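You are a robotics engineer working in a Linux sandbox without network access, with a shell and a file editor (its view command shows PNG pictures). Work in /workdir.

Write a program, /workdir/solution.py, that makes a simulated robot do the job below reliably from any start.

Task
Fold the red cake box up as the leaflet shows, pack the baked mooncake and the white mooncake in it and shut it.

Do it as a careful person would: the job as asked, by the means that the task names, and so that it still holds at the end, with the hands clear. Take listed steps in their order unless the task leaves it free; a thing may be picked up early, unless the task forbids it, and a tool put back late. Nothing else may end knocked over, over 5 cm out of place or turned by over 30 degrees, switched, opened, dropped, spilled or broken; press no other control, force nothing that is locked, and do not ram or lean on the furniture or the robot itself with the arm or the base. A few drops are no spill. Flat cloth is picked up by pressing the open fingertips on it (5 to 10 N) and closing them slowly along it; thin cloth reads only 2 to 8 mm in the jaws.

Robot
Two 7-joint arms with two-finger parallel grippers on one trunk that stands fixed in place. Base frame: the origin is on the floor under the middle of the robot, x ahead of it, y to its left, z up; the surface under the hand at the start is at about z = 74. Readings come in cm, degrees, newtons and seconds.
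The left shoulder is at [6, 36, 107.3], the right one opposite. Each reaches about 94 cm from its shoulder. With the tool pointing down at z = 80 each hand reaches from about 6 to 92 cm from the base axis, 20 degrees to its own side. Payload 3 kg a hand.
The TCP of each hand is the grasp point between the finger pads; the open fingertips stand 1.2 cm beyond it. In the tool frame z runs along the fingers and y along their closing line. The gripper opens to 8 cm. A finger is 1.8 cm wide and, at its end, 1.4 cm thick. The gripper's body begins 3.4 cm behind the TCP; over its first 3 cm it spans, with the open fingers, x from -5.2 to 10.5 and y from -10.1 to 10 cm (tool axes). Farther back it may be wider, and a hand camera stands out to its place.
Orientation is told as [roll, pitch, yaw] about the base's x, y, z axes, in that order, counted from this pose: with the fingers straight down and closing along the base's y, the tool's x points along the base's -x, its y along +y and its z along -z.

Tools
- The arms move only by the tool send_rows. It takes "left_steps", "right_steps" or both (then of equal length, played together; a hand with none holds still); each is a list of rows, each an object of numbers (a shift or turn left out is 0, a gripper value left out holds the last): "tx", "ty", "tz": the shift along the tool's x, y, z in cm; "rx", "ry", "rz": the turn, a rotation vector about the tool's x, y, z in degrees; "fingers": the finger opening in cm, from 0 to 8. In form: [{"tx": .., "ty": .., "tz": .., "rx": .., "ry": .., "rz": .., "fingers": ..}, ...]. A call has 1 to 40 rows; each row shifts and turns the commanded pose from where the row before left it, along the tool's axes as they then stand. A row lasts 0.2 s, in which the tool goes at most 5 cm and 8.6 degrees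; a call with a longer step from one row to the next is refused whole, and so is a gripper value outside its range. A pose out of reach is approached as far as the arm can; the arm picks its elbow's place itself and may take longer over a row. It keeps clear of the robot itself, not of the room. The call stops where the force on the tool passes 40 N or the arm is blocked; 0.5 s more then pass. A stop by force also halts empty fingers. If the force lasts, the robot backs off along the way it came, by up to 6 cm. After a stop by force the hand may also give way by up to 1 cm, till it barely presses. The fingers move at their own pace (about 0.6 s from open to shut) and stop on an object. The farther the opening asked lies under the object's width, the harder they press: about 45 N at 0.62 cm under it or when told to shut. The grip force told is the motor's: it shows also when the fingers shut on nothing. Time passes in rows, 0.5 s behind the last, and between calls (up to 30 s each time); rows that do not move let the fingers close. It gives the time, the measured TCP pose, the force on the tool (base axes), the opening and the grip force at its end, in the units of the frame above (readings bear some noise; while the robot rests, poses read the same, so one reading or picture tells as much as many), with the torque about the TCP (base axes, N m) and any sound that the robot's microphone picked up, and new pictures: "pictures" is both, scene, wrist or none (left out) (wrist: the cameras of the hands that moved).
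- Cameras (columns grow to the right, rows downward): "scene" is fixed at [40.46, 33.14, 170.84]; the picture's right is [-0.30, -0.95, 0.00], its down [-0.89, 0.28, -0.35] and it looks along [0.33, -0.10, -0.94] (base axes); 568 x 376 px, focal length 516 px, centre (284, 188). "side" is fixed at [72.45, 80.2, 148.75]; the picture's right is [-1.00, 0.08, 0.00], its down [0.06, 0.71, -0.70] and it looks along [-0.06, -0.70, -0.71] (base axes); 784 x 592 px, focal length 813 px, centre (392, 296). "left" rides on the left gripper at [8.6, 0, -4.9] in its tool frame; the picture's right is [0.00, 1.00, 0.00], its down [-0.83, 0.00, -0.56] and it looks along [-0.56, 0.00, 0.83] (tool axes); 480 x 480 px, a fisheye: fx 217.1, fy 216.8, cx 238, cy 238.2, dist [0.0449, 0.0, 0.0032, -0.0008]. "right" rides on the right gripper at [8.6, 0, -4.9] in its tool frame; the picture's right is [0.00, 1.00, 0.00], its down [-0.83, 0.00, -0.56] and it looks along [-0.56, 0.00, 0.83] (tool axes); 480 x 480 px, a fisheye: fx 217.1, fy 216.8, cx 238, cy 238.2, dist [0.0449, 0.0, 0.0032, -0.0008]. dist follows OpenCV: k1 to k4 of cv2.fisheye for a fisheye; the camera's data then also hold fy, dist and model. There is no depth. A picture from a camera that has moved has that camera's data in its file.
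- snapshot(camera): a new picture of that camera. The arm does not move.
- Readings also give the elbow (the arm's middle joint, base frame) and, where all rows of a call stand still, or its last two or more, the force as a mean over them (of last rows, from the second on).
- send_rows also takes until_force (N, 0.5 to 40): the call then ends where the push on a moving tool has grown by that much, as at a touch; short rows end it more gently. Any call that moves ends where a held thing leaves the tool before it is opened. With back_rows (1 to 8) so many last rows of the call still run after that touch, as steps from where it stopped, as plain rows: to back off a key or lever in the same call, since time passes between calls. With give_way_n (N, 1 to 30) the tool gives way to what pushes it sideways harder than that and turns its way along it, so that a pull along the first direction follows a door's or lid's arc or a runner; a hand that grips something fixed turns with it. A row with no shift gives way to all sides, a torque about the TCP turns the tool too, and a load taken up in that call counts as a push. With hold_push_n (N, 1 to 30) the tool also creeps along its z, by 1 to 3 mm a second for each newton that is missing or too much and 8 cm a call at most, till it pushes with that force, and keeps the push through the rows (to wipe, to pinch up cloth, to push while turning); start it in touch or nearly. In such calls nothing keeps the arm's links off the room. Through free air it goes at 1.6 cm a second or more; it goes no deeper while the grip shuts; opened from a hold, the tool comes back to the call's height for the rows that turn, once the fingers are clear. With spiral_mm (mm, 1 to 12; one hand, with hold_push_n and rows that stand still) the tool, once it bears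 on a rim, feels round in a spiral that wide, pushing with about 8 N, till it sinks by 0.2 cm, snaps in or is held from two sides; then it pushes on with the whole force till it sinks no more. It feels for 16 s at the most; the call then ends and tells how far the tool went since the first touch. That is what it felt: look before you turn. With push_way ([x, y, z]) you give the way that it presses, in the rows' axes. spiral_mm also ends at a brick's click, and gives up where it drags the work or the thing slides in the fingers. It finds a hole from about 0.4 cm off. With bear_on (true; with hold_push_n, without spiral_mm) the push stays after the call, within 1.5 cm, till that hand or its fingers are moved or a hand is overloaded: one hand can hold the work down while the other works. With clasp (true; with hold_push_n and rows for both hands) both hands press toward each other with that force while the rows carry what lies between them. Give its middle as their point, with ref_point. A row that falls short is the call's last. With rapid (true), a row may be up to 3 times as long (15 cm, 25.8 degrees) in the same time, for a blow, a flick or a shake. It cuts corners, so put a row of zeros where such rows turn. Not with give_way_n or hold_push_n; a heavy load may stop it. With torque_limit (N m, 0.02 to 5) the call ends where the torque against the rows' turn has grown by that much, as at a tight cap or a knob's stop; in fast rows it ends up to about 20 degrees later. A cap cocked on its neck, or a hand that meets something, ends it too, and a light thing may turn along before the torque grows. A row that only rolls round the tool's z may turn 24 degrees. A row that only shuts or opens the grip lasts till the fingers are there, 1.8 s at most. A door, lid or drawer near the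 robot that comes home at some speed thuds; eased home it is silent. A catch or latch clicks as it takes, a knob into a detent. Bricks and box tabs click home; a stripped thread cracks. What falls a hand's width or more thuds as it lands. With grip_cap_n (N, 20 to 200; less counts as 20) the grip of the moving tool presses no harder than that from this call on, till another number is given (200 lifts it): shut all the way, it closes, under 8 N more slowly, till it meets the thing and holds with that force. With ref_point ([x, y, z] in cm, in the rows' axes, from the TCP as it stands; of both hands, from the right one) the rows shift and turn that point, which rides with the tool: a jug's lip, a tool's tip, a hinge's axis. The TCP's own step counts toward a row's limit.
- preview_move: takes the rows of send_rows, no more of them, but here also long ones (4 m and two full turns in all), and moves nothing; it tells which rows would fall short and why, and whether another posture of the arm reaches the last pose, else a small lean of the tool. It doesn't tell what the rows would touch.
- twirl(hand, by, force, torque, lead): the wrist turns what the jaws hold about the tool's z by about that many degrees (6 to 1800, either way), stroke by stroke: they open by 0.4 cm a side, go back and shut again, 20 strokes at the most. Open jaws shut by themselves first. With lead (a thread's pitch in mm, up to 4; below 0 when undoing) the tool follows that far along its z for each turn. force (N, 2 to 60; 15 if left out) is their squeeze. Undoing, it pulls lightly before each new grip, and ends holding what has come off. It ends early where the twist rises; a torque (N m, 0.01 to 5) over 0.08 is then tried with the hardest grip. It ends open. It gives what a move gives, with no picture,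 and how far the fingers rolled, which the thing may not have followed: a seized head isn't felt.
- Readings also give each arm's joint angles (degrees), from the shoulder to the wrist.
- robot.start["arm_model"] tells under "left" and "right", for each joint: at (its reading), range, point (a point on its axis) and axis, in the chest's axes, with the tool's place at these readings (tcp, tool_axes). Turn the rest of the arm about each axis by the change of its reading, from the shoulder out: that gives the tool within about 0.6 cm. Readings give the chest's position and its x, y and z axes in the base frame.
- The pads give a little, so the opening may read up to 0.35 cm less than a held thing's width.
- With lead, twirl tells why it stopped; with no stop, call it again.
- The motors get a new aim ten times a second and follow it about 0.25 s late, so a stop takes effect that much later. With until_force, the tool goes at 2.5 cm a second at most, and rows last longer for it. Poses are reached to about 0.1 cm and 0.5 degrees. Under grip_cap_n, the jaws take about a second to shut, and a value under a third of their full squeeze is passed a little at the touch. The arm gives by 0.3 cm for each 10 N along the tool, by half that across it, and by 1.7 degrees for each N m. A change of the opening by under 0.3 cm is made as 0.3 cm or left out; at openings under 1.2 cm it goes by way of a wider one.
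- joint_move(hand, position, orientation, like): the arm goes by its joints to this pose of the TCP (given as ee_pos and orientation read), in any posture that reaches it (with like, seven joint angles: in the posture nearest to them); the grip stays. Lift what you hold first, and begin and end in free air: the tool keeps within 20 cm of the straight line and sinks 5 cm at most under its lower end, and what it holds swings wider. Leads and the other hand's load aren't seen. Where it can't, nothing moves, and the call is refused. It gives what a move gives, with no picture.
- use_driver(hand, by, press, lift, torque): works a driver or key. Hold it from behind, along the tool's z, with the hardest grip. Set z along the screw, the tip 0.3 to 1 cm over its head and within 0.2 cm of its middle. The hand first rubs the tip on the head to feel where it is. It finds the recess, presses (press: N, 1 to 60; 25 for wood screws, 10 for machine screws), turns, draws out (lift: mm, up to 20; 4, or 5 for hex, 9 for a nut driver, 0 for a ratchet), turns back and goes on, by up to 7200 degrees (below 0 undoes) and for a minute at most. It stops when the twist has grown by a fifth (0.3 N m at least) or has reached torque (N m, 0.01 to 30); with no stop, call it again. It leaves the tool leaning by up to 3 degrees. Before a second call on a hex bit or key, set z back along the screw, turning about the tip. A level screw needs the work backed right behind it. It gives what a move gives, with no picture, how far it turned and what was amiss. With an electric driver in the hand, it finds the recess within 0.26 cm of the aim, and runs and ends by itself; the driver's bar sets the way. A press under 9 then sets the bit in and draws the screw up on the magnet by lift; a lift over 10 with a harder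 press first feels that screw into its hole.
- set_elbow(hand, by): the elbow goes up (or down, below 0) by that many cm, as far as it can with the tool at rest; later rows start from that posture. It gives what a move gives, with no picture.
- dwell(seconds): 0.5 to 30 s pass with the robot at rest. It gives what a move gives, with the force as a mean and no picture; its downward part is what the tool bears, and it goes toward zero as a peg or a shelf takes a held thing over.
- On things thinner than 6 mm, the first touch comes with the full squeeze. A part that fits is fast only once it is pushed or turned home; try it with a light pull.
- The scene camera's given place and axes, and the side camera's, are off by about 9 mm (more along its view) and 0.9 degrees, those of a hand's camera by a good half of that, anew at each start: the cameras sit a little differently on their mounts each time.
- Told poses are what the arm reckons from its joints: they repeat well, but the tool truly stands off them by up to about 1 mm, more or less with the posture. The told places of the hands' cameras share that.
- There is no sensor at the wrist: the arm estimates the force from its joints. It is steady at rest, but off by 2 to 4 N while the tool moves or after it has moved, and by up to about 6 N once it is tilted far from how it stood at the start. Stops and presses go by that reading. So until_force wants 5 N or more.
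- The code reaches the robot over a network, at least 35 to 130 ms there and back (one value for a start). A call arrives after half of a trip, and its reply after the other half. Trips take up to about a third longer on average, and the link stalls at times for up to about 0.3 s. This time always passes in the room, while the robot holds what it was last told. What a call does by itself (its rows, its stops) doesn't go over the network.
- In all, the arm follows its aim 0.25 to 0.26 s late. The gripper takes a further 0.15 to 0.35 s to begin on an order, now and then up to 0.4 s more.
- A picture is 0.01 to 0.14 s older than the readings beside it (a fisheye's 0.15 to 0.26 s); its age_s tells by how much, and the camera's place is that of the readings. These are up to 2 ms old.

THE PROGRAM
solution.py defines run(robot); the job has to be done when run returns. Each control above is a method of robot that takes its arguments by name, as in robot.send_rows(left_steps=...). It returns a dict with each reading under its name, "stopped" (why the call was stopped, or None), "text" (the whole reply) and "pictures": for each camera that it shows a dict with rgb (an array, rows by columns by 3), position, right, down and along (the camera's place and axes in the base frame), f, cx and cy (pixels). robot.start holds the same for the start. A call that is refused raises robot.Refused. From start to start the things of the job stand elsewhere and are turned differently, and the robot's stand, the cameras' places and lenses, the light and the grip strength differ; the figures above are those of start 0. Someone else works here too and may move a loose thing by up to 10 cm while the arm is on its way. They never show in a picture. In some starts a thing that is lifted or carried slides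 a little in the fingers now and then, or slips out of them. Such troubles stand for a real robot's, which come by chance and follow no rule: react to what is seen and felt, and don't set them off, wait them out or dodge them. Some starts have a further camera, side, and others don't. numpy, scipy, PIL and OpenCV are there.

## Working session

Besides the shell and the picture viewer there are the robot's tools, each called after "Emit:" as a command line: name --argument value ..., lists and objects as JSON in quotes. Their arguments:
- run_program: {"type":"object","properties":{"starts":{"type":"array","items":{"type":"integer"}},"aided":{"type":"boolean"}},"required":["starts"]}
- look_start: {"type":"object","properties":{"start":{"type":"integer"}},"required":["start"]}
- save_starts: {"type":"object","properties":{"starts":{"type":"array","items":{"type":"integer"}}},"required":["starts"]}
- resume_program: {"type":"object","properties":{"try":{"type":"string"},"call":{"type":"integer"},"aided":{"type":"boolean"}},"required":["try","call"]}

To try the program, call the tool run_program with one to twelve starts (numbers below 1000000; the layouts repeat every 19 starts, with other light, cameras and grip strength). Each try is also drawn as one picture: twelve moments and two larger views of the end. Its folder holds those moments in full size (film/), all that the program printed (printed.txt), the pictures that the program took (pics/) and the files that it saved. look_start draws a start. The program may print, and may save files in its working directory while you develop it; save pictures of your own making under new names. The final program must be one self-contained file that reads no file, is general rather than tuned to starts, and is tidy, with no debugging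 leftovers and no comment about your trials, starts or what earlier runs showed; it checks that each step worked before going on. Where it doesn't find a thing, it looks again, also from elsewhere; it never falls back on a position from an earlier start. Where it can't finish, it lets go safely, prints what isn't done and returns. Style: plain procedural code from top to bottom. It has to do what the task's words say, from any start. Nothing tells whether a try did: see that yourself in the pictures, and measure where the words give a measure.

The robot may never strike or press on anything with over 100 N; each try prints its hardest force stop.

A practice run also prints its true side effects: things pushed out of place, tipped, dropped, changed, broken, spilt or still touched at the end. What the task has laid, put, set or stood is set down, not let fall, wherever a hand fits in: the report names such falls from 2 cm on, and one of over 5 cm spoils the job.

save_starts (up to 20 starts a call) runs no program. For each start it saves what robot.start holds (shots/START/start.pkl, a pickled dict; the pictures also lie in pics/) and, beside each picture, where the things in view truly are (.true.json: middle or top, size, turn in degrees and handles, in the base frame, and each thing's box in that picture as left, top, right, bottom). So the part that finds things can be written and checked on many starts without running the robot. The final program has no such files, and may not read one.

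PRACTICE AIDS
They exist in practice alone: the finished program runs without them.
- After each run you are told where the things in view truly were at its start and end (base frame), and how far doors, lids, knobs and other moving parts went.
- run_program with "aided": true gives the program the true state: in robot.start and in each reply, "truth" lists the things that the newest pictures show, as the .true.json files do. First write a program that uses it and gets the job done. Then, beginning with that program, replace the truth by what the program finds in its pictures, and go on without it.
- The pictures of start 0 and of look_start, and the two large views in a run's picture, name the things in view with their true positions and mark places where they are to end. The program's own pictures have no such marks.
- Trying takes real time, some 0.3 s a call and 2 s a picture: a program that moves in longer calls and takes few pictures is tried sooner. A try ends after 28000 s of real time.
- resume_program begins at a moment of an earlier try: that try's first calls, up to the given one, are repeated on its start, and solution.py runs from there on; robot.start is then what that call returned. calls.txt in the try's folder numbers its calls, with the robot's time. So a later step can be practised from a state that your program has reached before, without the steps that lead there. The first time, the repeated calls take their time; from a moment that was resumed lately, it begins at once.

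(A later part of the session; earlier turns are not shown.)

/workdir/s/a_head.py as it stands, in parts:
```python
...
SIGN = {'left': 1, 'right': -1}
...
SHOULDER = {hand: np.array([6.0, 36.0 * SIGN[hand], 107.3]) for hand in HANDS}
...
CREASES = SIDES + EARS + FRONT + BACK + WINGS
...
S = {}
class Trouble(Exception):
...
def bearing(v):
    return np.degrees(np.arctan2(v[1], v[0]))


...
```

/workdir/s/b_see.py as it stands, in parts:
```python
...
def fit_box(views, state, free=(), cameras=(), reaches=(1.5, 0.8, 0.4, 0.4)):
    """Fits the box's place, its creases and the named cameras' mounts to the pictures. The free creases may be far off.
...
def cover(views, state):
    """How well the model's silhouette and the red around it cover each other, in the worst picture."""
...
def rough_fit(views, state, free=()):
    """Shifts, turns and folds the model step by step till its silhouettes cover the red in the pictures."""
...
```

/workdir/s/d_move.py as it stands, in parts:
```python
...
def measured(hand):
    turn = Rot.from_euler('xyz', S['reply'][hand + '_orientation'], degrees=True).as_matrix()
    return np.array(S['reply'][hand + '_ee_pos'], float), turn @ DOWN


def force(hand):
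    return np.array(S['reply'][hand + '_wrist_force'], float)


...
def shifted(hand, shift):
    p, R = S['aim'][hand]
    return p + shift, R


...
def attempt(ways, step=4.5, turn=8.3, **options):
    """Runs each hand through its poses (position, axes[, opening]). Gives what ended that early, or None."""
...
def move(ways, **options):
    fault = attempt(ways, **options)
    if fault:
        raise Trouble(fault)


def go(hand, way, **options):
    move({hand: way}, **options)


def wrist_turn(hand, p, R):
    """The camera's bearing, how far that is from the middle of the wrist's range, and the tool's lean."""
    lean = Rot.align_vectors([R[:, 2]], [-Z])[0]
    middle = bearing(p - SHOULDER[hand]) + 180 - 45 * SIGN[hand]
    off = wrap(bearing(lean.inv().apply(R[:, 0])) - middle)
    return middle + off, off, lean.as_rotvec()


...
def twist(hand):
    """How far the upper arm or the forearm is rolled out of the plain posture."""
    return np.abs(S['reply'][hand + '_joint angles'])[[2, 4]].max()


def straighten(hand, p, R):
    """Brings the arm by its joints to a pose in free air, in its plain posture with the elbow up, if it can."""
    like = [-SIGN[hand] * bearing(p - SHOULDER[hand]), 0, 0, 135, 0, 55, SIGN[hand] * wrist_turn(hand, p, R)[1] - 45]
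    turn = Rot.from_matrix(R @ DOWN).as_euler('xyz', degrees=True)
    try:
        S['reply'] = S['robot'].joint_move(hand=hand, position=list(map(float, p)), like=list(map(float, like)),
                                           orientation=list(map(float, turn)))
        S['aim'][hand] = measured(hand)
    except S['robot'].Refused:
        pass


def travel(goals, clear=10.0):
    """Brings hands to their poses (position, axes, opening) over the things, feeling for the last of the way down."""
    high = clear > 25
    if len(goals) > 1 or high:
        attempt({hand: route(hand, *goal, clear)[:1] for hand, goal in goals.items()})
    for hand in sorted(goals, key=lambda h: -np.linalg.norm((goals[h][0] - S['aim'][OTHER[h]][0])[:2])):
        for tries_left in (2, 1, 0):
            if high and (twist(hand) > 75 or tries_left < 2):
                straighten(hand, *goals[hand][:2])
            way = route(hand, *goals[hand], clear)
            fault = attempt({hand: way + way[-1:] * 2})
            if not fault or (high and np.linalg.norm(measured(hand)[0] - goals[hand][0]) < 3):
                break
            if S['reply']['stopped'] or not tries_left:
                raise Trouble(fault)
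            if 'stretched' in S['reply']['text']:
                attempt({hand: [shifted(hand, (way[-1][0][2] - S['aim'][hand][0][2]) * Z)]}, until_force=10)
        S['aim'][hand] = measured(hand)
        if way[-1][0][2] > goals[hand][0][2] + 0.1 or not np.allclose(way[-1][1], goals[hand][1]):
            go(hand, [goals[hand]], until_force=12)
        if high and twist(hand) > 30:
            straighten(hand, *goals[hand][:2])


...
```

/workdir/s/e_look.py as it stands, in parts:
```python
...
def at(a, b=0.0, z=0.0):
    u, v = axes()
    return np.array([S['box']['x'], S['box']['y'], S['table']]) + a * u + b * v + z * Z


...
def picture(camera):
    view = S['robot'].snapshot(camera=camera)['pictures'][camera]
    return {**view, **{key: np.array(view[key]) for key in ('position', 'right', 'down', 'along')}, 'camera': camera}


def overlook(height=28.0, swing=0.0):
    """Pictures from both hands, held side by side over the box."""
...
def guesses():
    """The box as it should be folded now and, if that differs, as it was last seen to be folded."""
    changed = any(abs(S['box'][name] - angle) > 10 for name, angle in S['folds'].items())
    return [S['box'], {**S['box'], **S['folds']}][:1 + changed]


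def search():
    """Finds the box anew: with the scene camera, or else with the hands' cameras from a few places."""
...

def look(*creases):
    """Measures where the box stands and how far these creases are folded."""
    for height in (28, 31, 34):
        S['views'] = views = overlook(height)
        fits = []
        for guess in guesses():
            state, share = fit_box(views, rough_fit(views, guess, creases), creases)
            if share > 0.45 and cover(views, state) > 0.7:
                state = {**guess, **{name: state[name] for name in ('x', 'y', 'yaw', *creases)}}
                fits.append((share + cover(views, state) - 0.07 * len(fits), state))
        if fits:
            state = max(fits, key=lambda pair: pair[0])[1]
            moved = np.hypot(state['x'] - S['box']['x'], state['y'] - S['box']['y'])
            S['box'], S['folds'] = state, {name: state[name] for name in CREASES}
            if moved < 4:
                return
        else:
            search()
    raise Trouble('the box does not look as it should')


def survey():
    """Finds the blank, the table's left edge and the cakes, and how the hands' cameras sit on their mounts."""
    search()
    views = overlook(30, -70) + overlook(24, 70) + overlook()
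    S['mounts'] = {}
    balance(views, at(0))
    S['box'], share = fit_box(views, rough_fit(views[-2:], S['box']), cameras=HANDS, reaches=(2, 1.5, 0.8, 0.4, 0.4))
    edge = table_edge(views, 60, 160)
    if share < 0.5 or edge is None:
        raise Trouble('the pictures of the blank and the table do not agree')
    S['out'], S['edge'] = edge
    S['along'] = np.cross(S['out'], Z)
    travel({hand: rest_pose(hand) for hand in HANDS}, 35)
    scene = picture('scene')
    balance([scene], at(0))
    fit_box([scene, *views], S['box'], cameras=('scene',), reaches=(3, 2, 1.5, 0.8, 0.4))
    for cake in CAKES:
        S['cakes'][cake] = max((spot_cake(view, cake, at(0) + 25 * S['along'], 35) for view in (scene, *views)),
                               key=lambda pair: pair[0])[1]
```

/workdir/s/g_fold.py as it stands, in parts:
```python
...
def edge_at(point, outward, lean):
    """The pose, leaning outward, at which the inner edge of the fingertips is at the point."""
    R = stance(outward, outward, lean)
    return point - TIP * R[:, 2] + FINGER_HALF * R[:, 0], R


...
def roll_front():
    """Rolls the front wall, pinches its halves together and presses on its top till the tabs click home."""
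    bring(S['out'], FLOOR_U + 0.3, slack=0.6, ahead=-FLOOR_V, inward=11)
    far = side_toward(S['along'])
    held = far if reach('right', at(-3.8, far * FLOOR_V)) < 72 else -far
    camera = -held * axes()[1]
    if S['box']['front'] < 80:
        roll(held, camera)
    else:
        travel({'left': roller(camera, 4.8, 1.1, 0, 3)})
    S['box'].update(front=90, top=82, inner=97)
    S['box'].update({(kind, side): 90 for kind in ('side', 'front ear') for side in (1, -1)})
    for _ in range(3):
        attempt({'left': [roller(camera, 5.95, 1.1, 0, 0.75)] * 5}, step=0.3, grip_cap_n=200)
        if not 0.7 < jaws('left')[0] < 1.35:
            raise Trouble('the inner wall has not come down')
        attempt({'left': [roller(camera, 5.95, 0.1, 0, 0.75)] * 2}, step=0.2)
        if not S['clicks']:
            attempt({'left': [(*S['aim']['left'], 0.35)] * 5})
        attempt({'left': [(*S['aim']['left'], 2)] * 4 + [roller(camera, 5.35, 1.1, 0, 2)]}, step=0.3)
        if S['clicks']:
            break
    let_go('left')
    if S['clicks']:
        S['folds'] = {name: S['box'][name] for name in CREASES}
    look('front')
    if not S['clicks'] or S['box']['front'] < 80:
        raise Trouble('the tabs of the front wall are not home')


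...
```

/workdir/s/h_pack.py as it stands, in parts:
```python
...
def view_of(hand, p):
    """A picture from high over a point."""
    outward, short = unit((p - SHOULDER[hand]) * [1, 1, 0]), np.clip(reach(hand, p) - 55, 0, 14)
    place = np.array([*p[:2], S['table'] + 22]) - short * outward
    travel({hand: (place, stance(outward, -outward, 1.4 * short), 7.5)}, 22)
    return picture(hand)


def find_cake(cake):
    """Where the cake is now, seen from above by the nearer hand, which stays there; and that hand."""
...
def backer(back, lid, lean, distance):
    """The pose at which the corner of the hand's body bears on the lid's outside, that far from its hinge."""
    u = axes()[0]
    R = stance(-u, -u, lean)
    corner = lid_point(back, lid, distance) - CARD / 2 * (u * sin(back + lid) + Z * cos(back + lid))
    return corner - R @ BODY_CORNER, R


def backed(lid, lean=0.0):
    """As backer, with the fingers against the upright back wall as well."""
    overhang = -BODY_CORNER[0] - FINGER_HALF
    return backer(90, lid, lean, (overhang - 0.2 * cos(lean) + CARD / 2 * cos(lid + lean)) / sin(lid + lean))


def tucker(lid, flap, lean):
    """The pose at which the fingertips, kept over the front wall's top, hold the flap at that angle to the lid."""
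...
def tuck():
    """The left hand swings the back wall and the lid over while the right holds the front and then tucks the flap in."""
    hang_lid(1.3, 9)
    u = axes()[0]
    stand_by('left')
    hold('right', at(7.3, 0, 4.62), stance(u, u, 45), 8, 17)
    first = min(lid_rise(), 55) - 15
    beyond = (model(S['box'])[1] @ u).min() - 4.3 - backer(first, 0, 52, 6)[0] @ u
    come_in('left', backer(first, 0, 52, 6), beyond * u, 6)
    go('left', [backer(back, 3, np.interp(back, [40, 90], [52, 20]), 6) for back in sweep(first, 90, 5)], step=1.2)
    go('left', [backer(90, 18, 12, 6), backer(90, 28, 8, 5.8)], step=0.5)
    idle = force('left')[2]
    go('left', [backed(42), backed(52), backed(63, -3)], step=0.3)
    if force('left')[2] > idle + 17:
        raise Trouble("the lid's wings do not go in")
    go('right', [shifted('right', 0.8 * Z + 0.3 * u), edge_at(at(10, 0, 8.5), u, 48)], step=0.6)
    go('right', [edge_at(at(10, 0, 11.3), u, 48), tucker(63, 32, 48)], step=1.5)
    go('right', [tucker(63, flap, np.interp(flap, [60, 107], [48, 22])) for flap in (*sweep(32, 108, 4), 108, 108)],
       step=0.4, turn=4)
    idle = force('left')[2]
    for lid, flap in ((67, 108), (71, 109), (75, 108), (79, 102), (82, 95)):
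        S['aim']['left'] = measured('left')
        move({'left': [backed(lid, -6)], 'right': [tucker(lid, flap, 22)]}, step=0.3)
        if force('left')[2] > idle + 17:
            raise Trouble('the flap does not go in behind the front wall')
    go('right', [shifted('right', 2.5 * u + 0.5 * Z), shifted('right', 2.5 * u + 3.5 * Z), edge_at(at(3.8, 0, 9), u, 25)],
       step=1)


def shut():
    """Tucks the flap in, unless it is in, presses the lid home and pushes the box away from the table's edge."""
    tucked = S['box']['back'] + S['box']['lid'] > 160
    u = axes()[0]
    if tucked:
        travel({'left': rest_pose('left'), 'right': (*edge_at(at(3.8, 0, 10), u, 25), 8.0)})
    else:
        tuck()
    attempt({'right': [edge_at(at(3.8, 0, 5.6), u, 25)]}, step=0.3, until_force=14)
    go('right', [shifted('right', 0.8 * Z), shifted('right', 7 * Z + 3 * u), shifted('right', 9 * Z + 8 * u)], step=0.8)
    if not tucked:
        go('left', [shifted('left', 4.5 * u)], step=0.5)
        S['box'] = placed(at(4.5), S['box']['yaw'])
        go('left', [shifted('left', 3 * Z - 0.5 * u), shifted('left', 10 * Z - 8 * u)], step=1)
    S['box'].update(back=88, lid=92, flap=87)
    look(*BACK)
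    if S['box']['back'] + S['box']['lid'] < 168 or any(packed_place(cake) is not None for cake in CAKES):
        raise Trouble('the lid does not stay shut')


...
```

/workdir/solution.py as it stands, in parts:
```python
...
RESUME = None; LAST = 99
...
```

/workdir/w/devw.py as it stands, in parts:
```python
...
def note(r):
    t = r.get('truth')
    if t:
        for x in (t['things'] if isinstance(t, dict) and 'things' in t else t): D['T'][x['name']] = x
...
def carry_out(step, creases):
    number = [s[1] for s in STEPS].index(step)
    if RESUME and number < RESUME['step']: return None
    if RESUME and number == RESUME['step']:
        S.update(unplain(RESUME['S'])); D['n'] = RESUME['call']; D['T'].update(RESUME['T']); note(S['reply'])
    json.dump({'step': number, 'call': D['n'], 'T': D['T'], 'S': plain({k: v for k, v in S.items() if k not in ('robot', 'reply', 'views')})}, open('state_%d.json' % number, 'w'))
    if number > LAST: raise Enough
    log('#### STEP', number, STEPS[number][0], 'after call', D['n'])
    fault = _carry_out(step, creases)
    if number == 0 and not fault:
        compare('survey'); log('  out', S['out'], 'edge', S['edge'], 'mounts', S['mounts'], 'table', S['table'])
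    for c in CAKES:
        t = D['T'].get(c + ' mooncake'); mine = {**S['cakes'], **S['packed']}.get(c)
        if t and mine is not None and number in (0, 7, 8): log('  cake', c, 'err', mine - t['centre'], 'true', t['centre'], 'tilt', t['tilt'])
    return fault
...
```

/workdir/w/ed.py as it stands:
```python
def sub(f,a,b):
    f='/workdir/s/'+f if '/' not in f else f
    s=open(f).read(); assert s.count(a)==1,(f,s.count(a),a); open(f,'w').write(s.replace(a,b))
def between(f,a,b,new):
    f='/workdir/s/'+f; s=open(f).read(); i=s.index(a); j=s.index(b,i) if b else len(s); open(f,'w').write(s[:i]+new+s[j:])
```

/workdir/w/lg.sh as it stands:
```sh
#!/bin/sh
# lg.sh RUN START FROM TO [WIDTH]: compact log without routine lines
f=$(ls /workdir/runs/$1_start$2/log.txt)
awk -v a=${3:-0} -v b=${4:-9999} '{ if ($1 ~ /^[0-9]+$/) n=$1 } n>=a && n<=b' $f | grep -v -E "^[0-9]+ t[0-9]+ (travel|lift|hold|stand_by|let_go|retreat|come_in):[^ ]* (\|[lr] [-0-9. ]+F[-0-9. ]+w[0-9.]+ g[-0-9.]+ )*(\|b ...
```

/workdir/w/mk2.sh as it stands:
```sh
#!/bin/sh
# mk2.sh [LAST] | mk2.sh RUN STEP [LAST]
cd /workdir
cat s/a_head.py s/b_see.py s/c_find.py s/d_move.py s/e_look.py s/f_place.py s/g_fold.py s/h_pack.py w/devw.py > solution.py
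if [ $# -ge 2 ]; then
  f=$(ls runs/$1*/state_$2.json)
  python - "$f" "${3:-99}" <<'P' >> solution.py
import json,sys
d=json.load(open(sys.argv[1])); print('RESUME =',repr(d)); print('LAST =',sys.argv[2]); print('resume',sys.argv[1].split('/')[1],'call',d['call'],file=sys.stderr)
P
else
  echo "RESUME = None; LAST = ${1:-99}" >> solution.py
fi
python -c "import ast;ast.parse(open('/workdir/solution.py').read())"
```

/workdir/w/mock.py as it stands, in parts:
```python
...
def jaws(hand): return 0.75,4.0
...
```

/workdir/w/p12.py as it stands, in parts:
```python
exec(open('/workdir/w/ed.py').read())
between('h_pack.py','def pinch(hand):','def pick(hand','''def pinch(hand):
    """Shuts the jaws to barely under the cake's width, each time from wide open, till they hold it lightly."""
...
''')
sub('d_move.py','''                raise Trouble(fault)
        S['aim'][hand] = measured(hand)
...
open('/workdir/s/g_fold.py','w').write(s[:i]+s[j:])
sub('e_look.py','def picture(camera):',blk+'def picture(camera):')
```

```bash
cd /workdir; python - <<'E'
exec(open('/workdir/w/ed.py').read())
sub('d_move.py','''def straighten(hand, p, R):
    """Brings the arm by its joints to a pose in free air, in its plain posture with the elbow up, if it can."""
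    like = [-SIGN[hand] * bearing(p - SHOULDER[hand]), 0, 0, 135, 0, 55, SIGN[hand] * wrist_turn(hand, p, R)[1] - 45]
''','''def straighten(hand, p, R, inward=0.0):
    """Brings the arm by its joints to a pose in free air, if it can: with the elbow up, or swung inward that far."""
    like = [-SIGN[hand] * bearing(p - SHOULDER[hand]), 0, 0, 135, 0, 55, SIGN[hand] * wrist_turn(hand, p, R)[1] - 45]
    like += inward * np.array([1.5, 0, -1.8, 0, 1.65, 0, -0.9])
''')
sub('d_move.py',"if high and twist(hand) > 30:","if high and twist(hand) > 20:")
sub('h_pack.py','''    """A picture from high over a point."""''','''    """A picture from high over a point. The right elbow is swung inward, to stay clear of the leaflet from here on."""''')
sub('h_pack.py','''7.5)}, 22)
    return picture(hand)''','''7.5)}, 22)
    if hand == 'right':
        straighten(hand, *S['aim'][hand], 18)
        attempt({hand: [S['aim'][hand]] * 2})
    return picture(hand)''')
between('h_pack.py',"    idle = force('left')[2]\n    for lid, flap in","def shut():",'''    idle = force('left')[2]
    for lid, flap in ((67, 108), (71, 109), (75, 108), (79, 102), (82, 95)):
        p, R = backed(lid, -6)
        for ease in (0, 0.12, 0.25):
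            S['aim']['left'] = measured('left')
            move({'left': [(p - ease * u, R)], 'right': [tucker(lid, flap, 22)]}, step=0.3)
            if force('left')[2] < idle + 17:
                break
        else:
            raise Trouble('the flap does not go in behind the front wall')
    go('right', [shifted('right', 2.5 * u + 0.5 * Z), shifted('right', 2.5 * u + 3.5 * Z)], step=1)
    attempt({'right': [edge_at(at(4, 0, 9), u, 28)]}, step=1)


''')
sub('h_pack.py',"edge_at(at(3.8, 0, 10), u, 25)","edge_at(at(4, 0, 10), u, 28)")
sub('h_pack.py',"edge_at(at(3.8, 0, 5.6), u, 25)","edge_at(at(4, 0, 5.6), u, 28)")
sub('h_pack.py','''    go('left', [backer(90, 18, 12, 6), backer(90, 28, 8, 5.8)], step=0.5)
''','''    go('left', [backer(90, 18, 12, 6), backer(90, 28, 8, 5.8)], step=0.5)
    S['box'].update(back=88, lid=92, flap=87)
''')
between('e_look.py','def look(*creases):','def survey():','''def look(*creases):
    """Measures where the box stands and how far these creases are folded."""
    for height, strictness in ((28, 1), (31, 0.8), (34, 0.8), (28, 0.7)):
        S['views'] = views = overlook(height)
        fits, covers = [], []
        for guess in guesses():
            state, share = fit_box(views, rough_fit(views, guess, creases), creases)
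            covers.append(cover(views, state))
            if share > 0.45 * strictness and covers[-1] > 0.7 * strictness:
                state = {**guess, **{name: state[name] for name in ('x', 'y', 'yaw', *creases)}}
                fits.append((share + cover(views, state) - 0.07 * len(fits), state))
        if fits:
            state = max(fits, key=lambda pair: pair[0])[1]
            moved = np.hypot(state['x'] - S['box']['x'], state['y'] - S['box']['y'])
            S['box'], S['folds'] = state, {name: state[name] for name in CREASES}
            if moved < 4:
                return
        elif max(covers) < 0.56 or strictness < 1:
            search()
    raise Trouble('the box does not look as it should')


''')
E
sh w/lg.sh 056 111 150 192 250
```

```text
154 t370 grip_side:773 |r -4.09 9.79 3.15 F 1 -2 3 w3.59 g0.0  
155 t372 grip_side:774 |r -4.05 9.78 3.14 F 1 -1 2 w0.29 g20.0 |box 52.1 25.0 y135 t0 bw=1 rs=70 
156 t373 grip_side:777 |r -4.19 9.55 3.17 F 1 1 7 w0.29 g20.1 |box 52.1 25.1 y135 t0 rs=74 
160 t390 roll:989<roll_front |l 14.57 -4.02 6.21 F 2 -1 1 w5.45 g0.0 |r -4.04 9.63 3.17 F -2 -1 7 w0.29 g19.8 |box 52.6 24.9 y134 t1 fw=58 iw=7 rfe=78 wt=8 
161 t391 roll:990<roll_front |l 14.50 -4.09 6.18 F 1 0 -0 w5.45 g0.1 |r -4.03 8.73 3.30 F -2 -1 5 w0.29 g19.6 |box 52.5 24.9 y134 t1 fw=59 rfe=88 rs=90 
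162 t395 roll:991<roll_front |l 7.57 -3.65 6.10 F 5 -1 4 w5.43 g0.1 |r -4.02 8.65 3.30 F -4 -1 6 w0.36 g20.1 |box 53.2 24.4 y130 t0 fw=91 iw=12 lfe=106 ls=68 rfe=95 wt=40 
163 t397 roll:992<roll_front |l 6.94 -3.75 5.43 F 6 -1 6 w5.45 g0.0 |r -4.06 8.59 3.29 F -4 -0 6 w0.36 g20.0 |box 53.1 24.4 y130 t0 lfe=118 ls=77 rfe=104 wt=63 
164 t399 let_go:555 |l 6.99 -3.68 5.39 F 3 0 6 w5.53 g0.5 |r -3.92 8.57 3.39 F 1 -0 0 w3.57 g0.0 |box 53.2 24.3 y130 t0 iw=11 lfe=116 rfe=98 
165 t400 let_go:556 |l 6.99 -3.68 5.39 F 3 -0 6 w5.53 g0.0 |r -5.44 8.45 7.59 F 1 -1 -1 w3.57 g0.0 ls=78 rfe=94 wt=64 
166 t401 roll:994<roll_front |l 6.97 -3.68 5.38 F 2 -0 6 w5.53 g0.4 |r -13.46 7.79 13.58 F 2 -2 -0 w3.57 g0.0 rfe=92 
167 t403 roll:996<roll_front |l 6.51 -3.63 5.03 F 1 0 6 w4.48 g1.7 |r -13.75 7.97 13.56 F 0 -1 1 w3.57 g0.0 |box 53.2 24.6 y130 t0 fw=89 iw=9 lfe=102 ls=90 rfe=90 rs=89 wt=89 stopped in row 5 (left hand): the force on the tool changed by as much as w
     joints ('left', [136, -30, -136, 152, 13, -10, -156], [51.8, 31.9, 79.0]) ('right', [36, 36, 2, 96, 23, 53, -111], [55.9, 8.9, 87.6])
168 t404 roll:998<roll_front |l 7.03 -3.68 5.43 F 1 -1 3 w5.45 g0.7 |r -13.07 7.76 13.56 F -1 -0 -0 w3.57 g0.1 |box 53.4 24.0 y130 t0 iw=6 lfe=94 ls=87 wt=76 
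169 t407 roll:996<roll_front |l 6.51 -3.74 3.82 F -3 1 5 w4.50 g1.8 |r -13.24 7.76 13.57 F -0 -1 0 w3.57 g0.1 |box 53.3 24.1 y130 t0 iw=37 lfe=90 ls=90 rs=90 wt=98 
170 t409 roll:1002<roll_front |l 5.48 -3.90 3.16 F -1 0 3 w3.53 g0.8 |r -13.56 9.23 13.56 F -1 -1 0 w3.57 g0.0 |box 52.8 25.1 y135 t0 fw=88 iw=48 wt=96 
171 t411 roll:1002<roll_front |l 5.53 -4.03 2.50 F -1 -1 3 w2.70 g1.7 |r -13.98 9.09 13.56 F -0 -1 0 w3.57 g0.1 |box 52.4 25.3 y135 t0 iw=58 
172 t412 roll:1002<roll_front |l 5.74 -4.03 2.36 F -2 -0 4 w2.24 g10.5 |r -14.12 9.09 13.56 F -0 -1 1 w3.57 g0.1 |box 52.3 25.4 y135 t0 iw=70 ls=89 wt=91 
173 t414 roll_front:1018 |l 6.12 -4.06 2.37 F 0 -0 4 w1.37 g12.3 |r -14.27 9.09 13.56 F -1 -1 1 w3.57 g0.0 |box 52.2 25.5 y135 t0 fw=90 iw=102 ls=88 rfe=90 rs=88 wt=71 
  !! TROUBLE the inner wall has not come down
174 t416 retreat:564 |l 6.33 -3.97 2.17 F -1 -1 -0 w3.84 g0.1 |r -14.06 9.15 13.56 F -1 -1 0 w3.57 g0.0 |box 52.4 25.4 y135 t0 iw=108 
179 t431 straighten:486<retreat  
181 t436 straighten:486<retreat  
185 t443 straighten:486  
  == look cpu 3.3 err -0.12 0.01 yaw -0.3 at 52.3 25.4 135 side+1=92 side-1=90 front=81 | true fw=90 iw=108 lbe=75 lfe=90 ls=88 rbe=76 rfe=90 rs=88 wt=70 | share 0.79
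191 t461 roll_front:1018 |l 6.41 -4.58 2.34 F -0 -1 -0 w0.93 g8.4 wt=73 
192 t464 roll_front:1021 |l 6.41 -4.59 1.78 F 1 1 13 w0.95 g6.0 |box 52.4 25.3 y134 t0 iw=98 rfe=90 wt=82 heard: click, click
```

```bash
cd /workdir; python - <<'E'
exec(open('/workdir/w/ed.py').read())
sub('g_fold.py',"if not 0.7 < jaws('left')[0] < 1.35:","if not 0.7 < jaws('left')[0] < 1.6:")
sub('w/devw.py',"D['T'].update(RESUME['T']); note(S['reply'])","D['T'].update(RESUME['T']); note(S['reply'])\n        if number in (7, 8): look()")
E
python w/mock.py 7 9 7 18 17 3 | cut -c1-400; sh w/mk2.sh
```

```text
7.7 s27 [leaf -1.2 relbow pinch:63<pick] [cake -0.1 rfinger carry:106<set_down]
7.8 s27 [cake -0.1 lfinger carry:106<set_down]
7.9 TROUBLE the lid does not stay shut
18.7 s26 [leaf -0.7 relbow pinch:63<pick] [cake -0.1 rfinger carry:106<set_down]
18.8 s26 [cake -0.1 lfinger carry:106<set_down]
18.9 TROUBLE the lid does not stay shut
17.7 s27 [leaf 1.4 relbow pinch:63<pick] [cake -0.1 rfinger carry:106<set_down]
17.8 s27 [leaf 0.6 relbow pinch:63<pick] [cake -0.1 rfinger carry:106<set_down]
17.9 TROUBLE the lid does not stay shut
3.7 s33 [cake -0.1 lfinger carry:106<set_down]
3.8 s33 [cake -0.1 lfinger carry:106<set_down]
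3.9 TROUBLE the lid does not stay shut
```

Emit:
run_program --starts '[98,101,102,113,116,131,124,129]' --aided true

```text
start 98: the program ran to its end; ended at 995 s after 424 calls; force stops 1, the hardest at 40 N; side effects: none; picture: runs/060_start98/film.png
truly, at the start (base frame, cm): red cake box middle [59.9, 14.1, 74.1], turned 117.0 degrees; baked mooncake middle [85.0, 38.8, 76.1], turned 113.0 degrees; red cake box inside top [59.7, 14.0, 74.3], turned 117.0 degrees; white mooncake middle [85.5, 29.8, 76.1], turned 113.0 degrees; red cake box left back ear middle [56.8, 0.2, 74.1], turned to 0.0 degrees (shut 90.0, open 0.0); red cake box left side middle [64.8, 4.2, 74.1], turned to 0.0 degrees (shut 90.0, open 0.0); red cake box left lid wing middle [48.3, -2.9, 74.1], turned to 0.0 degrees (shut 90.0, open 0.0); cake box leaflet middle [84.4, -1.9, 87.3], turned -137.0 degrees; red cake box back wall middle [51.8, 10.0, 74.1], turned to -0.0 degrees (shut 90.0, open 0.0); red cake box left front ear middle [73.1, 8.3, 74.1], turned to -0.0 degrees (shut 90.0, open 0.0); red cake box lid middle [44.1, 6.2, 74.1], turned to -0.0 degrees (shut 90.0, open 0.0); red cake box right side middle [54.9, 24.0, 74.1], turned to 0.0 degrees (shut 90.0, open 0.0); red cake box right back ear middle [46.9, 19.9, 74.1], turned to 0.0 degrees (shut 90.0, open 0.0); red cake box right front ear middle [63.2, 28.1, 74.1], turned to -0.0 degrees (shut 90.0, open 0.0); red cake box front wall middle [68.0, 18.2, 74.1], turned to -0.0 degrees (shut 90.0, open 0.0); red cake box right lid wing middle [39.4, 15.0, 74.1], turned to 0.0 degrees (shut 90.0, open 0.0)
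truly, at the end (base frame, cm): red cake box middle [54.1, 20.1, 74.1], turned 20.0 degrees; baked mooncake middle [50.9, 19.2, 75.6], turned 131.0 degrees; red cake box inside top [54.1, 20.2, 74.3], turned 20.0 degrees; white mooncake middle [57.8, 21.5, 75.6], turned 137.0 degrees
truly, parts that move: red cake box left back ear turns from 90 (shut) to 0 (open) degrees: 0 at the start, -19.2 to 172 on the way, 89.5 at the end; red cake box left side turns from 90 (shut) to 0 (open) degrees: 0 at the start, 0 to 143.6 on the way, 89.3 at the end; red cake box left lid wing turns from 90 (shut) to 0 (open) degrees: 0 at the start, 0 to 172 on the way, 91.6 at the end; red cake box back wall turns from 90 (shut) to 0 (open) degrees: -0 at the start, -0 to 90.5 on the way, 89 at the end; red cake box left front ear turns from 90 (shut) to 0 (open) degrees: -0 at the start, -19.3 to 149.6 on the way, 89.6 at the end; red cake box lid turns from 90 (shut) to 0 (open) degrees: -0 at the start, -1.3 to 92 on the way, 92 at the end; red cake box right side turns from 90 (shut) to 0 (open) degrees: 0 at the start, 0 to 143.1 on the way, 90.8 at the end; red cake box right back ear turns from 90 (shut) to 0 (open) degrees: 0 at the start, -18.2 to 169.6 on the way, 89.5 at the end
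The box is folded, packed and shut.
troubles None calls 424 clock 995

start 101: the program ran to its end; ended at 957 s after 432 calls; force stops 0; side effects: none; picture: runs/060_start101/film.png
truly, at the start (base frame, cm): red cake box middle [49.7, -12.6, 74.2], turned -78.0 degrees; baked mooncake middle [88.5, -14.0, 76.1], turned -73.0 degrees; red cake box inside top [49.9, -12.5, 74.3], turned -78.0 degrees; white mooncake middle [88.9, -5.0, 76.1], turned -73.0 degrees; red cake box right front ear middle [43.0, -25.4, 74.2], turned to -0.0 degrees (shut 90.0, open 0.0); red cake box wall top middle [38.2, -15.1, 74.2], turned to 0.0 degrees (shut 90.0, open 0.0); red cake box right side middle [52.1, -23.4, 74.2], turned to 0.0 degrees (shut 90.0, open 0.0); red cake box front wall middle [40.8, -14.5, 74.2], turned to -0.0 degrees (shut 90.0, open 0.0); red cake box inner wall middle [35.5, -15.7, 74.2], turned to 0.0 degrees (shut 90.0, open 0.0); cake box leaflet middle [63.2, -40.9, 87.3], turned 168.0 degrees; red cake box right back ear middle [60.9, -21.4, 74.1], turned to 0.0 degrees (shut 90.0, open 0.0); red cake box left lid wing middle [65.0, 1.0, 74.2], turned to 0.0 degrees (shut 90.0, open 0.0); red cake box left front ear middle [38.3, -3.8, 74.2], turned to -0.0 degrees (shut 90.0, open 0.0); red cake box back wall middle [58.6, -10.6, 74.1], turned to 0.0 degrees (shut 90.0, open 0.0); red cake box left back ear middle [56.1, 0.1, 74.1], turned to 0.0 degrees (shut 90.0, open 0.0); red cake box left side middle [47.3, -1.8, 74.2], turned to 0.0 degrees (shut 90.0, open 0.0)
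truly, at the end (base frame, cm): red cake box middle [52.5, 0.4, 74.1], turned 0.0 degrees; baked mooncake middle [49.1, 0.5, 75.6], turned -86.0 degrees; red cake box inside top [52.5, 0.6, 74.3], turned 0.0 degrees; white mooncake middle [56.0, 0.7, 75.6], turned -105.0 degrees; cake box leaflet middle [63.2, -40.9, 87.3], turned 168.0 degrees
truly, parts that move: red cake box right front ear turns from 90 (shut) to 0 (open) degrees: -0 at the start, -24.6 to 153.4 on the way, 89.6 at the end; red cake box wall top turns from 90 (shut) to 0 (open) degrees: 0 at the start, 0 to 97.6 on the way, 82.7 at the end; red cake box right side turns from 90 (shut) to 0 (open) degrees: 0 at the start, 0 to 145.7 on the way, 90.6 at the end; red cake box front wall turns from 90 (shut) to 0 (open) degrees: -0 at the start, -0 to 91.2 on the way, 89.4 at the end; red cake box inner wall turns from 90 (shut) to 0 (open) degrees: 0 at the start, 0 to 107.9 on the way, 96.4 at the end; red cake box right back ear turns from 90 (shut) to 0 (open) degrees: 0 at the start, -24.5 to 172 on the way, 89.5 at the end; red cake box left lid wing turns from 90 (shut) to 0 (open) degrees: 0 at the start, 0 to 172 on the way, 91 at the end; red cake box left front ear turns from 90 (shut) to 0 (open) degrees: -0 at the start, -19.4 to 153.8 on the way, 89.6 at the end
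The box is folded, packed and shut.
troubles None calls 432 clock 957

start 102: the program ran to its end; ended at 952 s after 416 calls; force stops 0; side effects: none; picture: runs/060_start102/film.png
truly, at the start (base frame, cm): red cake box middle [52.7, 6.2, 74.1], turned 80.0 degrees; baked mooncake middle [88.5, -6.2, 76.1], turned -31.0 degrees; red cake box inside top [52.5, 6.3, 74.3], turned 80.0 degrees; white mooncake middle [82.8, 0.8, 76.1], turned -31.0 degrees; red cake box right back ear middle [45.8, 18.7, 74.1], turned to 0.0 degrees (shut 90.0, open 0.0); cake box leaflet middle [57.8, -31.5, 87.3], turned -177.0 degrees; red cake box right lid wing middle [36.9, 19.3, 74.1], turned to 0.0 degrees (shut 90.0, open 0.0); red cake box right side middle [54.7, 17.1, 74.1], turned to -0.0 degrees (shut 90.0, open 0.0); red cake box back wall middle [43.7, 7.9, 74.1], turned to -0.0 degrees (shut 90.0, open 0.0); red cake box right front ear middle [63.8, 15.4, 74.1], turned to -0.0 degrees (shut 90.0, open 0.0); red cake box lid middle [35.3, 9.4, 74.1], turned to -0.0 degrees (shut 90.0, open 0.0); red cake box lid flap middle [27.4, 10.9, 74.1], turned to -0.0 degrees (shut 90.0, open 0.0); red cake box left front ear middle [59.8, -6.3, 74.1], turned to -0.0 degrees (shut 90.0, open 0.0); red cake box front wall middle [61.6, 4.6, 74.1], turned to -0.0 degrees (shut 90.0, open 0.0); red cake box wall top middle [64.3, 4.1, 74.1], turned to -0.0 degrees (shut 90.0, open 0.0); red cake box left side middle [50.7, -4.7, 74.1], turned to -0.0 degrees (shut 90.0, open 0.0)
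truly, at the end (base frame, cm): red cake box middle [52.6, 5.6, 74.1], turned 0.0 degrees; baked mooncake middle [49.2, 5.8, 75.6], turned -46.0 degrees; red cake box inside top [52.6, 5.8, 74.3], turned 0.0 degrees; white mooncake middle [56.6, 5.5, 75.6], turned -12.0 degrees; cake box leaflet middle [57.8, -31.5, 87.3], turned -177.0 degrees; red cake box left back ear middle [46.7, 12.0, 76.5], turned to 89.5 degrees (shut 90.0, open 0.0); red cake box back wall middle [52.6, 12.3, 76.6], turned to 89.2 degrees (shut 90.0, open 0.0)
truly, parts that move: red cake box right back ear turns from 90 (shut) to 0 (open) degrees: 0 at the start, -19.9 to 172 on the way, 89.5 at the end; red cake box right lid wing turns from 90 (shut) to 0 (open) degrees: 0 at the start, 0 to 172 on the way, 96.8 at the end; red cake box right side turns from 90 (shut) to 0 (open) degrees: -0 at the start, -0 to 143.7 on the way, 89.3 at the end; red cake box back wall turns from 90 (shut) to 0 (open) degrees: -0 at the start, -0 to 90.5 on the way, 89.2 at the end; red cake box right front ear turns from 90 (shut) to 0 (open) degrees: -0 at the start, -19.9 to 153.8 on the way, 89.6 at the end; red cake box lid turns from 90 (shut) to 0 (open) degrees: -0 at the start, -1.2 to 91.8 on the way, 91.8 at the end; red cake box lid flap turns from 90 (shut) to 0 (open) degrees: -0 at the start, -0 to 110.4 on the way, 88.3 at the end; red cake box left front ear turns from 90 (shut) to 0 (open) degrees: -0 at the start, -23.8 to 154.1 on the way, 89.6 at the end
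The box is folded, packed and shut.
troubles None calls 416 clock 952

start 113: the program ran to its end; ended at 985 s after 438 calls; force stops 0; side effects: none; picture: runs/060_start113/film.png
truly, at the start (base frame, cm): red cake box middle [60.1, -0.4, 74.1], turned 67.0 degrees; baked mooncake middle [88.7, -8.9, 76.1], turned -58.0 degrees; red cake box inside top [59.9, -0.3, 74.3], turned 67.0 degrees; white mooncake middle [86.9, -0.1, 76.1], turned -58.0 degrees; cake box leaflet middle [60.1, -32.1, 87.3], turned -178.0 degrees; red cake box left front ear middle [64.2, -14.2, 74.1], turned to -0.0 degrees (shut 90.0, open 0.0); red cake box right lid wing middle [47.6, 15.9, 74.1], turned to 0.0 degrees (shut 90.0, open 0.0); red cake box left side middle [55.7, -10.5, 74.1], turned to -0.0 degrees (shut 90.0, open 0.0); red cake box right back ear middle [56.1, 13.3, 74.1], turned to 0.0 degrees (shut 90.0, open 0.0); red cake box lid middle [43.9, 6.6, 74.1], turned to -0.0 degrees (shut 90.0, open 0.0); red cake box lid flap middle [36.4, 9.8, 74.1], turned to 0.0 degrees (shut 90.0, open 0.0); red cake box inner wall middle [73.4, -6.1, 74.1], turned to -0.0 degrees (shut 90.0, open 0.0); red cake box wall top middle [70.9, -5.1, 74.1], turned to -0.0 degrees (shut 90.0, open 0.0); red cake box back wall middle [51.7, 3.2, 74.1], turned to -0.0 degrees (shut 90.0, open 0.0); red cake box front wall middle [68.4, -4.0, 74.1], turned to -0.0 degrees (shut 90.0, open 0.0); red cake box right side middle [64.4, 9.8, 74.1], turned to -0.0 degrees (shut 90.0, open 0.0)
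truly, at the end (base frame, cm): red cake box middle [52.6, 0.4, 74.1], turned 0.0 degrees; baked mooncake middle [49.3, 0.5, 75.6], turned -75.0 degrees; red cake box inside top [52.7, 0.6, 74.3], turned 0.0 degrees; white mooncake middle [55.9, 0.5, 75.6], turned -46.0 degrees; cake box leaflet middle [60.1, -32.1, 87.3], turned -178.0 degrees
truly, parts that move: red cake box left front ear turns from 90 (shut) to 0 (open) degrees: -0 at the start, -25 to 156.2 on the way, 89.6 at the end; red cake box right lid wing turns from 90 (shut) to 0 (open) degrees: 0 at the start, 0 to 172 on the way, 97 at the end; red cake box left side turns from 90 (shut) to 0 (open) degrees: -0 at the start, -0 to 145.8 on the way, 89.2 at the end; red cake box right back ear turns from 90 (shut) to 0 (open) degrees: 0 at the start, -18.2 to 171.6 on the way, 89.5 at the end; red cake box lid turns from 90 (shut) to 0 (open) degrees: -0 at the start, -1.1 to 91.5 on the way, 91.5 at the end; red cake box lid flap turns from 90 (shut) to 0 (open) degrees: 0 at the start, 0 to 110.2 on the way, 88.5 at the end; red cake box inner wall turns from 90 (shut) to 0 (open) degrees: -0 at the start, -0 to 107.1 on the way, 97.1 at the end; red cake box wall top turns from 90 (shut) to 0 (open) degrees: -0 at the start, -0 to 97.8 on the way, 82 at the end
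The box is folded, packed and shut.
troubles None calls 438 clock 985

start 116: the program ran to its end; ended at 1047 s after 471 calls; force stops 0; side effects: none; picture: runs/060_start116/film.png
truly, at the start (base frame, cm): red cake box middle [63.2, -2.5, 74.1], turned 62.0 degrees; baked mooncake middle [88.7, 8.4, 76.1], turned 104.0 degrees; red cake box inside top [63.1, -2.4, 74.3], turned 62.0 degrees; white mooncake middle [87.9, -0.5, 76.1], turned 104.0 degrees; cake box leaflet middle [55.3, -30.1, 87.3], turned 179.0 degrees; red cake box right lid wing middle [52.0, 14.6, 74.1], turned to 0.0 degrees (shut 90.0, open 0.0); red cake box left side middle [58.1, -12.3, 74.1], turned to 0.0 degrees (shut 90.0, open 0.0); red cake box left back ear middle [50.1, -8.1, 74.1], turned to 0.0 degrees (shut 90.0, open 0.0); red cake box left front ear middle [66.3, -16.6, 74.1], turned to -0.0 degrees (shut 90.0, open 0.0); red cake box right back ear middle [60.3, 11.5, 74.1], turned to 0.0 degrees (shut 90.0, open 0.0); red cake box lid middle [47.6, 5.7, 74.1], turned to -0.0 degrees (shut 90.0, open 0.0); red cake box left lid wing middle [42.7, -3.1, 74.1], turned to 0.0 degrees (shut 90.0, open 0.0); red cake box lid flap middle [40.4, 9.4, 74.1], turned to 0.0 degrees (shut 90.0, open 0.0); red cake box right side middle [68.3, 7.3, 74.1], turned to 0.0 degrees (shut 90.0, open 0.0); red cake box back wall middle [55.2, 1.7, 74.1], turned to -0.0 degrees (shut 90.0, open 0.0); red cake box front wall middle [71.3, -6.7, 74.1], turned to -0.0 degrees (shut 90.0, open 0.0)
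truly, at the end (base frame, cm): red cake box middle [52.8, 5.7, 74.1], turned 0.0 degrees; baked mooncake middle [49.1, 6.1, 75.6], turned 129.0 degrees; red cake box inside top [52.8, 5.9, 74.3], turned 0.0 degrees; white mooncake middle [56.5, 5.9, 75.6], turned 135.0 degrees; cake box leaflet middle [55.3, -30.1, 87.3], turned 179.0 degrees; red cake box left back ear middle [46.8, 12.0, 76.6], turned to 89.5 degrees (shut 90.0, open 0.0)
truly, parts that move: red cake box right lid wing turns from 90 (shut) to 0 (open) degrees: 0 at the start, 0 to 172 on the way, 97.6 at the end; red cake box left side turns from 90 (shut) to 0 (open) degrees: 0 at the start, 0 to 145.5 on the way, 89.3 at the end; red cake box left back ear turns from 90 (shut) to 0 (open) degrees: 0 at the start, -24.1 to 172 on the way, 89.5 at the end; red cake box left front ear turns from 90 (shut) to 0 (open) degrees: -0 at the start, -24.1 to 156.8 on the way, 89.6 at the end; red cake box right back ear turns from 90 (shut) to 0 (open) degrees: 0 at the start, -18.5 to 171.6 on the way, 89.5 at the end; red cake box lid turns from 90 (shut) to 0 (open) degrees: -0 at the start, -1.3 to 92.4 on the way, 92.4 at the end; red cake box left lid wing turns from 90 (shut) to 0 (open) degrees: 0 at the start, 0 to 172 on the way, 91.8 at the end; red cake box lid flap turns from 90 (shut) to 0 (open) degrees: 0 at the start, 0 to 108.2 on the way, 87.7 at the end
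The box is folded, packed and shut.
troubles None calls 471 clock 1047

start 131: the program ran to its end; ended at 965 s after 440 calls; force stops 0; side effects: none; picture: runs/060_start131/film.png
truly, at the start (base frame, cm): red cake box middle [60.0, -2.8, 74.1], turned 78.0 degrees; baked mooncake middle [86.9, -24.6, 76.1], turned -83.0 degrees; red cake box inside top [59.9, -2.8, 74.3], turned 78.0 degrees; white mooncake middle [89.0, -15.8, 76.1], turned -83.0 degrees; red cake box right back ear middle [53.5, 9.9, 74.1], turned to 0.0 degrees (shut 90.0, open 0.0); red cake box right side middle [62.4, 8.0, 74.1], turned to 0.0 degrees (shut 90.0, open 0.0); red cake box right lid wing middle [44.6, 10.7, 74.1], turned to 0.0 degrees (shut 90.0, open 0.0); red cake box back wall middle [51.1, -0.9, 74.1], turned to -0.0 degrees (shut 90.0, open 0.0); cake box leaflet middle [52.7, -37.5, 87.3], turned 174.0 degrees; red cake box lid middle [42.8, 0.9, 74.1], turned to -0.0 degrees (shut 90.0, open 0.0); red cake box right front ear middle [71.4, 6.0, 74.1], turned to -0.0 degrees (shut 90.0, open 0.0); red cake box front wall middle [68.9, -4.7, 74.1], turned to -0.0 degrees (shut 90.0, open 0.0); red cake box lid flap middle [34.9, 2.6, 74.1], turned to 0.0 degrees (shut 90.0, open 0.0); red cake box left back ear middle [48.9, -11.7, 74.1], turned to 0.0 degrees (shut 90.0, open 0.0); red cake box wall top middle [71.6, -5.3, 74.1], turned to -0.0 degrees (shut 90.0, open 0.0); red cake box left lid wing middle [40.4, -8.8, 74.1], turned to 0.0 degrees (shut 90.0, open 0.0)
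truly, at the end (base frame, cm): red cake box middle [52.9, 0.3, 74.1], turned 1.0 degrees; baked mooncake middle [49.5, 0.3, 75.6], turned -91.0 degrees; red cake box inside top [52.9, 0.5, 74.3], turned 1.0 degrees; white mooncake middle [56.7, 0.3, 75.6], turned -101.0 degrees; cake box leaflet middle [52.7, -37.5, 87.3], turned 174.0 degrees
truly, parts that move: red cake box right back ear turns from 90 (shut) to 0 (open) degrees: 0 at the start, -20.8 to 172 on the way, 89.4 at the end; red cake box right side turns from 90 (shut) to 0 (open) degrees: 0 at the start, 0 to 144.1 on the way, 89.9 at the end; red cake box right lid wing turns from 90 (shut) to 0 (open) degrees: 0 at the start, 0 to 172 on the way, 94.7 at the end; red cake box back wall turns from 90 (shut) to 0 (open) degrees: -0 at the start, -0 to 90.6 on the way, 87.3 at the end; red cake box lid turns from 90 (shut) to 0 (open) degrees: -0 at the start, -1.4 to 91.8 on the way, 91.8 at the end; red cake box right front ear turns from 90 (shut) to 0 (open) degrees: -0 at the start, -20.8 to 154.2 on the way, 89.6 at the end; red cake box front wall turns from 90 (shut) to 0 (open) degrees: -0 at the start, -0 to 91.3 on the way, 89.5 at the end; red cake box lid flap turns from 90 (shut) to 0 (open) degrees: 0 at the start, 0 to 109.3 on the way, 87.7 at the end
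The box is folded, packed and shut.
troubles None calls 440 clock 965

start 124: the program ran to its end; ended at 1022 s after 425 calls; force stops 0; side effects: none; picture: runs/060_start124/film.png
truly, at the start (base frame, cm): red cake box middle [56.8, 13.7, 74.1], turned 107.0 degrees; baked mooncake middle [76.7, 36.6, 76.1], turned -84.0 degrees; red cake box inside top [56.6, 13.6, 74.3], turned 107.0 degrees; white mooncake middle [78.8, 45.3, 76.1], turned -84.0 degrees; red cake box left side middle [60.0, 3.1, 74.1], turned to 0.0 degrees (shut 90.0, open 0.0); cake box leaflet middle [77.0, -7.7, 87.3], turned -134.0 degrees; red cake box left back ear middle [51.4, 0.5, 74.1], turned to 0.0 degrees (shut 90.0, open 0.0); red cake box left front ear middle [68.9, 5.8, 74.1], turned to -0.0 degrees (shut 90.0, open 0.0); red cake box back wall middle [48.1, 11.0, 74.1], turned to -0.0 degrees (shut 90.0, open 0.0); red cake box front wall middle [65.5, 16.3, 74.1], turned to -0.0 degrees (shut 90.0, open 0.0); red cake box left lid wing middle [42.6, -1.1, 74.1], turned to 0.0 degrees (shut 90.0, open 0.0); red cake box wall top middle [68.1, 17.1, 74.1], turned to -0.0 degrees (shut 90.0, open 0.0); red cake box inner wall middle [70.7, 17.9, 74.1], turned to -0.0 degrees (shut 90.0, open 0.0); red cake box lid middle [39.9, 8.5, 74.1], turned to -0.0 degrees (shut 90.0, open 0.0); red cake box right side middle [53.6, 24.3, 74.1], turned to 0.0 degrees (shut 90.0, open 0.0); red cake box right back ear middle [44.9, 21.6, 74.1], turned to 0.0 degrees (shut 90.0, open 0.0)
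truly, at the end (base frame, cm): red cake box middle [54.0, 19.8, 74.1], turned 20.0 degrees; baked mooncake middle [50.8, 18.7, 75.6], turned -63.0 degrees; red cake box inside top [53.9, 20.0, 74.3], turned 20.0 degrees; white mooncake middle [57.7, 21.3, 75.6], turned -70.0 degrees; red cake box back wall middle [51.7, 26.1, 76.6], turned to 89.3 degrees (shut 90.0, open 0.0)
truly, parts that move: red cake box left side turns from 90 (shut) to 0 (open) degrees: 0 at the start, 0 to 142.8 on the way, 89.3 at the end; red cake box left back ear turns from 90 (shut) to 0 (open) degrees: 0 at the start, -17.4 to 171.3 on the way, 89.5 at the end; red cake box left front ear turns from 90 (shut) to 0 (open) degrees: -0 at the start, -17.4 to 148.9 on the way, 89.6 at the end; red cake box back wall turns from 90 (shut) to 0 (open) degrees: -0 at the start, -0 to 90.6 on the way, 89.3 at the end; red cake box front wall turns from 90 (shut) to 0 (open) degrees: -0 at the start, -0 to 91.3 on the way, 89.5 at the end; red cake box left lid wing turns from 90 (shut) to 0 (open) degrees: 0 at the start, 0 to 172 on the way, 92.2 at the end; red cake box wall top turns from 90 (shut) to 0 (open) degrees: -0 at the start, -0.1 to 97.2 on the way, 81.9 at the end; red cake box inner wall turns from 90 (shut) to 0 (open) degrees: -0 at the start, -0 to 107.1 on the way, 97.2 at the end
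The box is folded, packed and shut.
troubles None calls 425 clock 1022

start 129: the program ran to its end; ended at 959 s after 422 calls; force stops 0; side effects: none; picture: runs/060_start129/film.png
truly, at the start (base frame, cm): red cake box middle [57.4, -13.9, 74.1], turned -103.0 degrees; baked mooncake middle [92.6, -15.5, 76.1], turned 94.0 degrees; red cake box inside top [57.6, -14.0, 74.3], turned -103.0 degrees; white mooncake middle [90.1, -24.1, 76.1], turned 94.0 degrees; cake box leaflet middle [68.4, -42.2, 87.3], turned 179.0 degrees; red cake box left side middle [60.0, -3.2, 74.1], turned to 0.0 degrees (shut 90.0, open 0.0); red cake box left front ear middle [51.0, -1.0, 74.1], turned to -0.0 degrees (shut 90.0, open 0.0); red cake box left back ear middle [68.8, -5.3, 74.1], turned to 0.0 degrees (shut 90.0, open 0.0); red cake box right side middle [54.9, -24.7, 74.1], turned to 0.0 degrees (shut 90.0, open 0.0); red cake box right back ear middle [63.6, -26.8, 74.1], turned to 0.0 degrees (shut 90.0, open 0.0); red cake box right front ear middle [45.9, -22.5, 74.1], turned to -0.0 degrees (shut 90.0, open 0.0); red cake box left lid wing middle [77.2, -8.4, 74.1], turned to 0.0 degrees (shut 90.0, open 0.0); red cake box front wall middle [48.6, -11.8, 74.1], turned to -0.0 degrees (shut 90.0, open 0.0); red cake box wall top middle [45.9, -11.2, 74.1], turned to -0.0 degrees (shut 90.0, open 0.0); red cake box back wall middle [66.3, -16.1, 74.1], turned to -0.0 degrees (shut 90.0, open 0.0); red cake box right lid wing middle [72.5, -27.8, 74.1], turned to 0.0 degrees (shut 90.0, open 0.0)
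truly, at the end (base frame, cm): red cake box middle [52.9, -9.5, 74.1], turned -1.0 degrees; baked mooncake middle [49.0, -9.2, 75.6], turned 74.0 degrees; red cake box inside top [52.9, -9.3, 74.3], turned -1.0 degrees; white mooncake middle [56.7, -9.4, 75.6], turned 81.0 degrees; cake box leaflet middle [68.4, -42.4, 87.3], turned 179.0 degrees; red cake box wall top middle [52.7, -15.9, 79.0], turned to 81.4 degrees (shut 90.0, open 0.0); red cake box left front ear middle [47.0, -15.7, 76.5], turned to 89.6 degrees (shut 90.0, open 0.0); red cake box front wall middle [52.7, -16.2, 76.6], turned to 89.5 degrees (shut 90.0, open 0.0)
truly, parts that move: red cake box left side turns from 90 (shut) to 0 (open) degrees: 0 at the start, 0 to 142.6 on the way, 90.6 at the end; red cake box left front ear turns from 90 (shut) to 0 (open) degrees: -0 at the start, -17 to 153.7 on the way, 89.6 at the end; red cake box left back ear turns from 90 (shut) to 0 (open) degrees: 0 at the start, -16.9 to 171.8 on the way, 89.4 at the end; red cake box right side turns from 90 (shut) to 0 (open) degrees: 0 at the start, 0 to 145.9 on the way, 90.1 at the end; red cake box right back ear turns from 90 (shut) to 0 (open) degrees: 0 at the start, -24.9 to 171.8 on the way, 89.4 at the end; red cake box right front ear turns from 90 (shut) to 0 (open) degrees: -0 at the start, -24.9 to 152.6 on the way, 89.6 at the end; red cake box left lid wing turns from 90 (shut) to 0 (open) degrees: 0 at the start, 0 to 172 on the way, 91.7 at the end; red cake box front wall turns from 90 (shut) to 0 (open) degrees: -0 at the start, -0 to 91.4 on the way, 89.5 at the end
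The box is folded, packed and shut.
troubles None calls 422 clock 959
```

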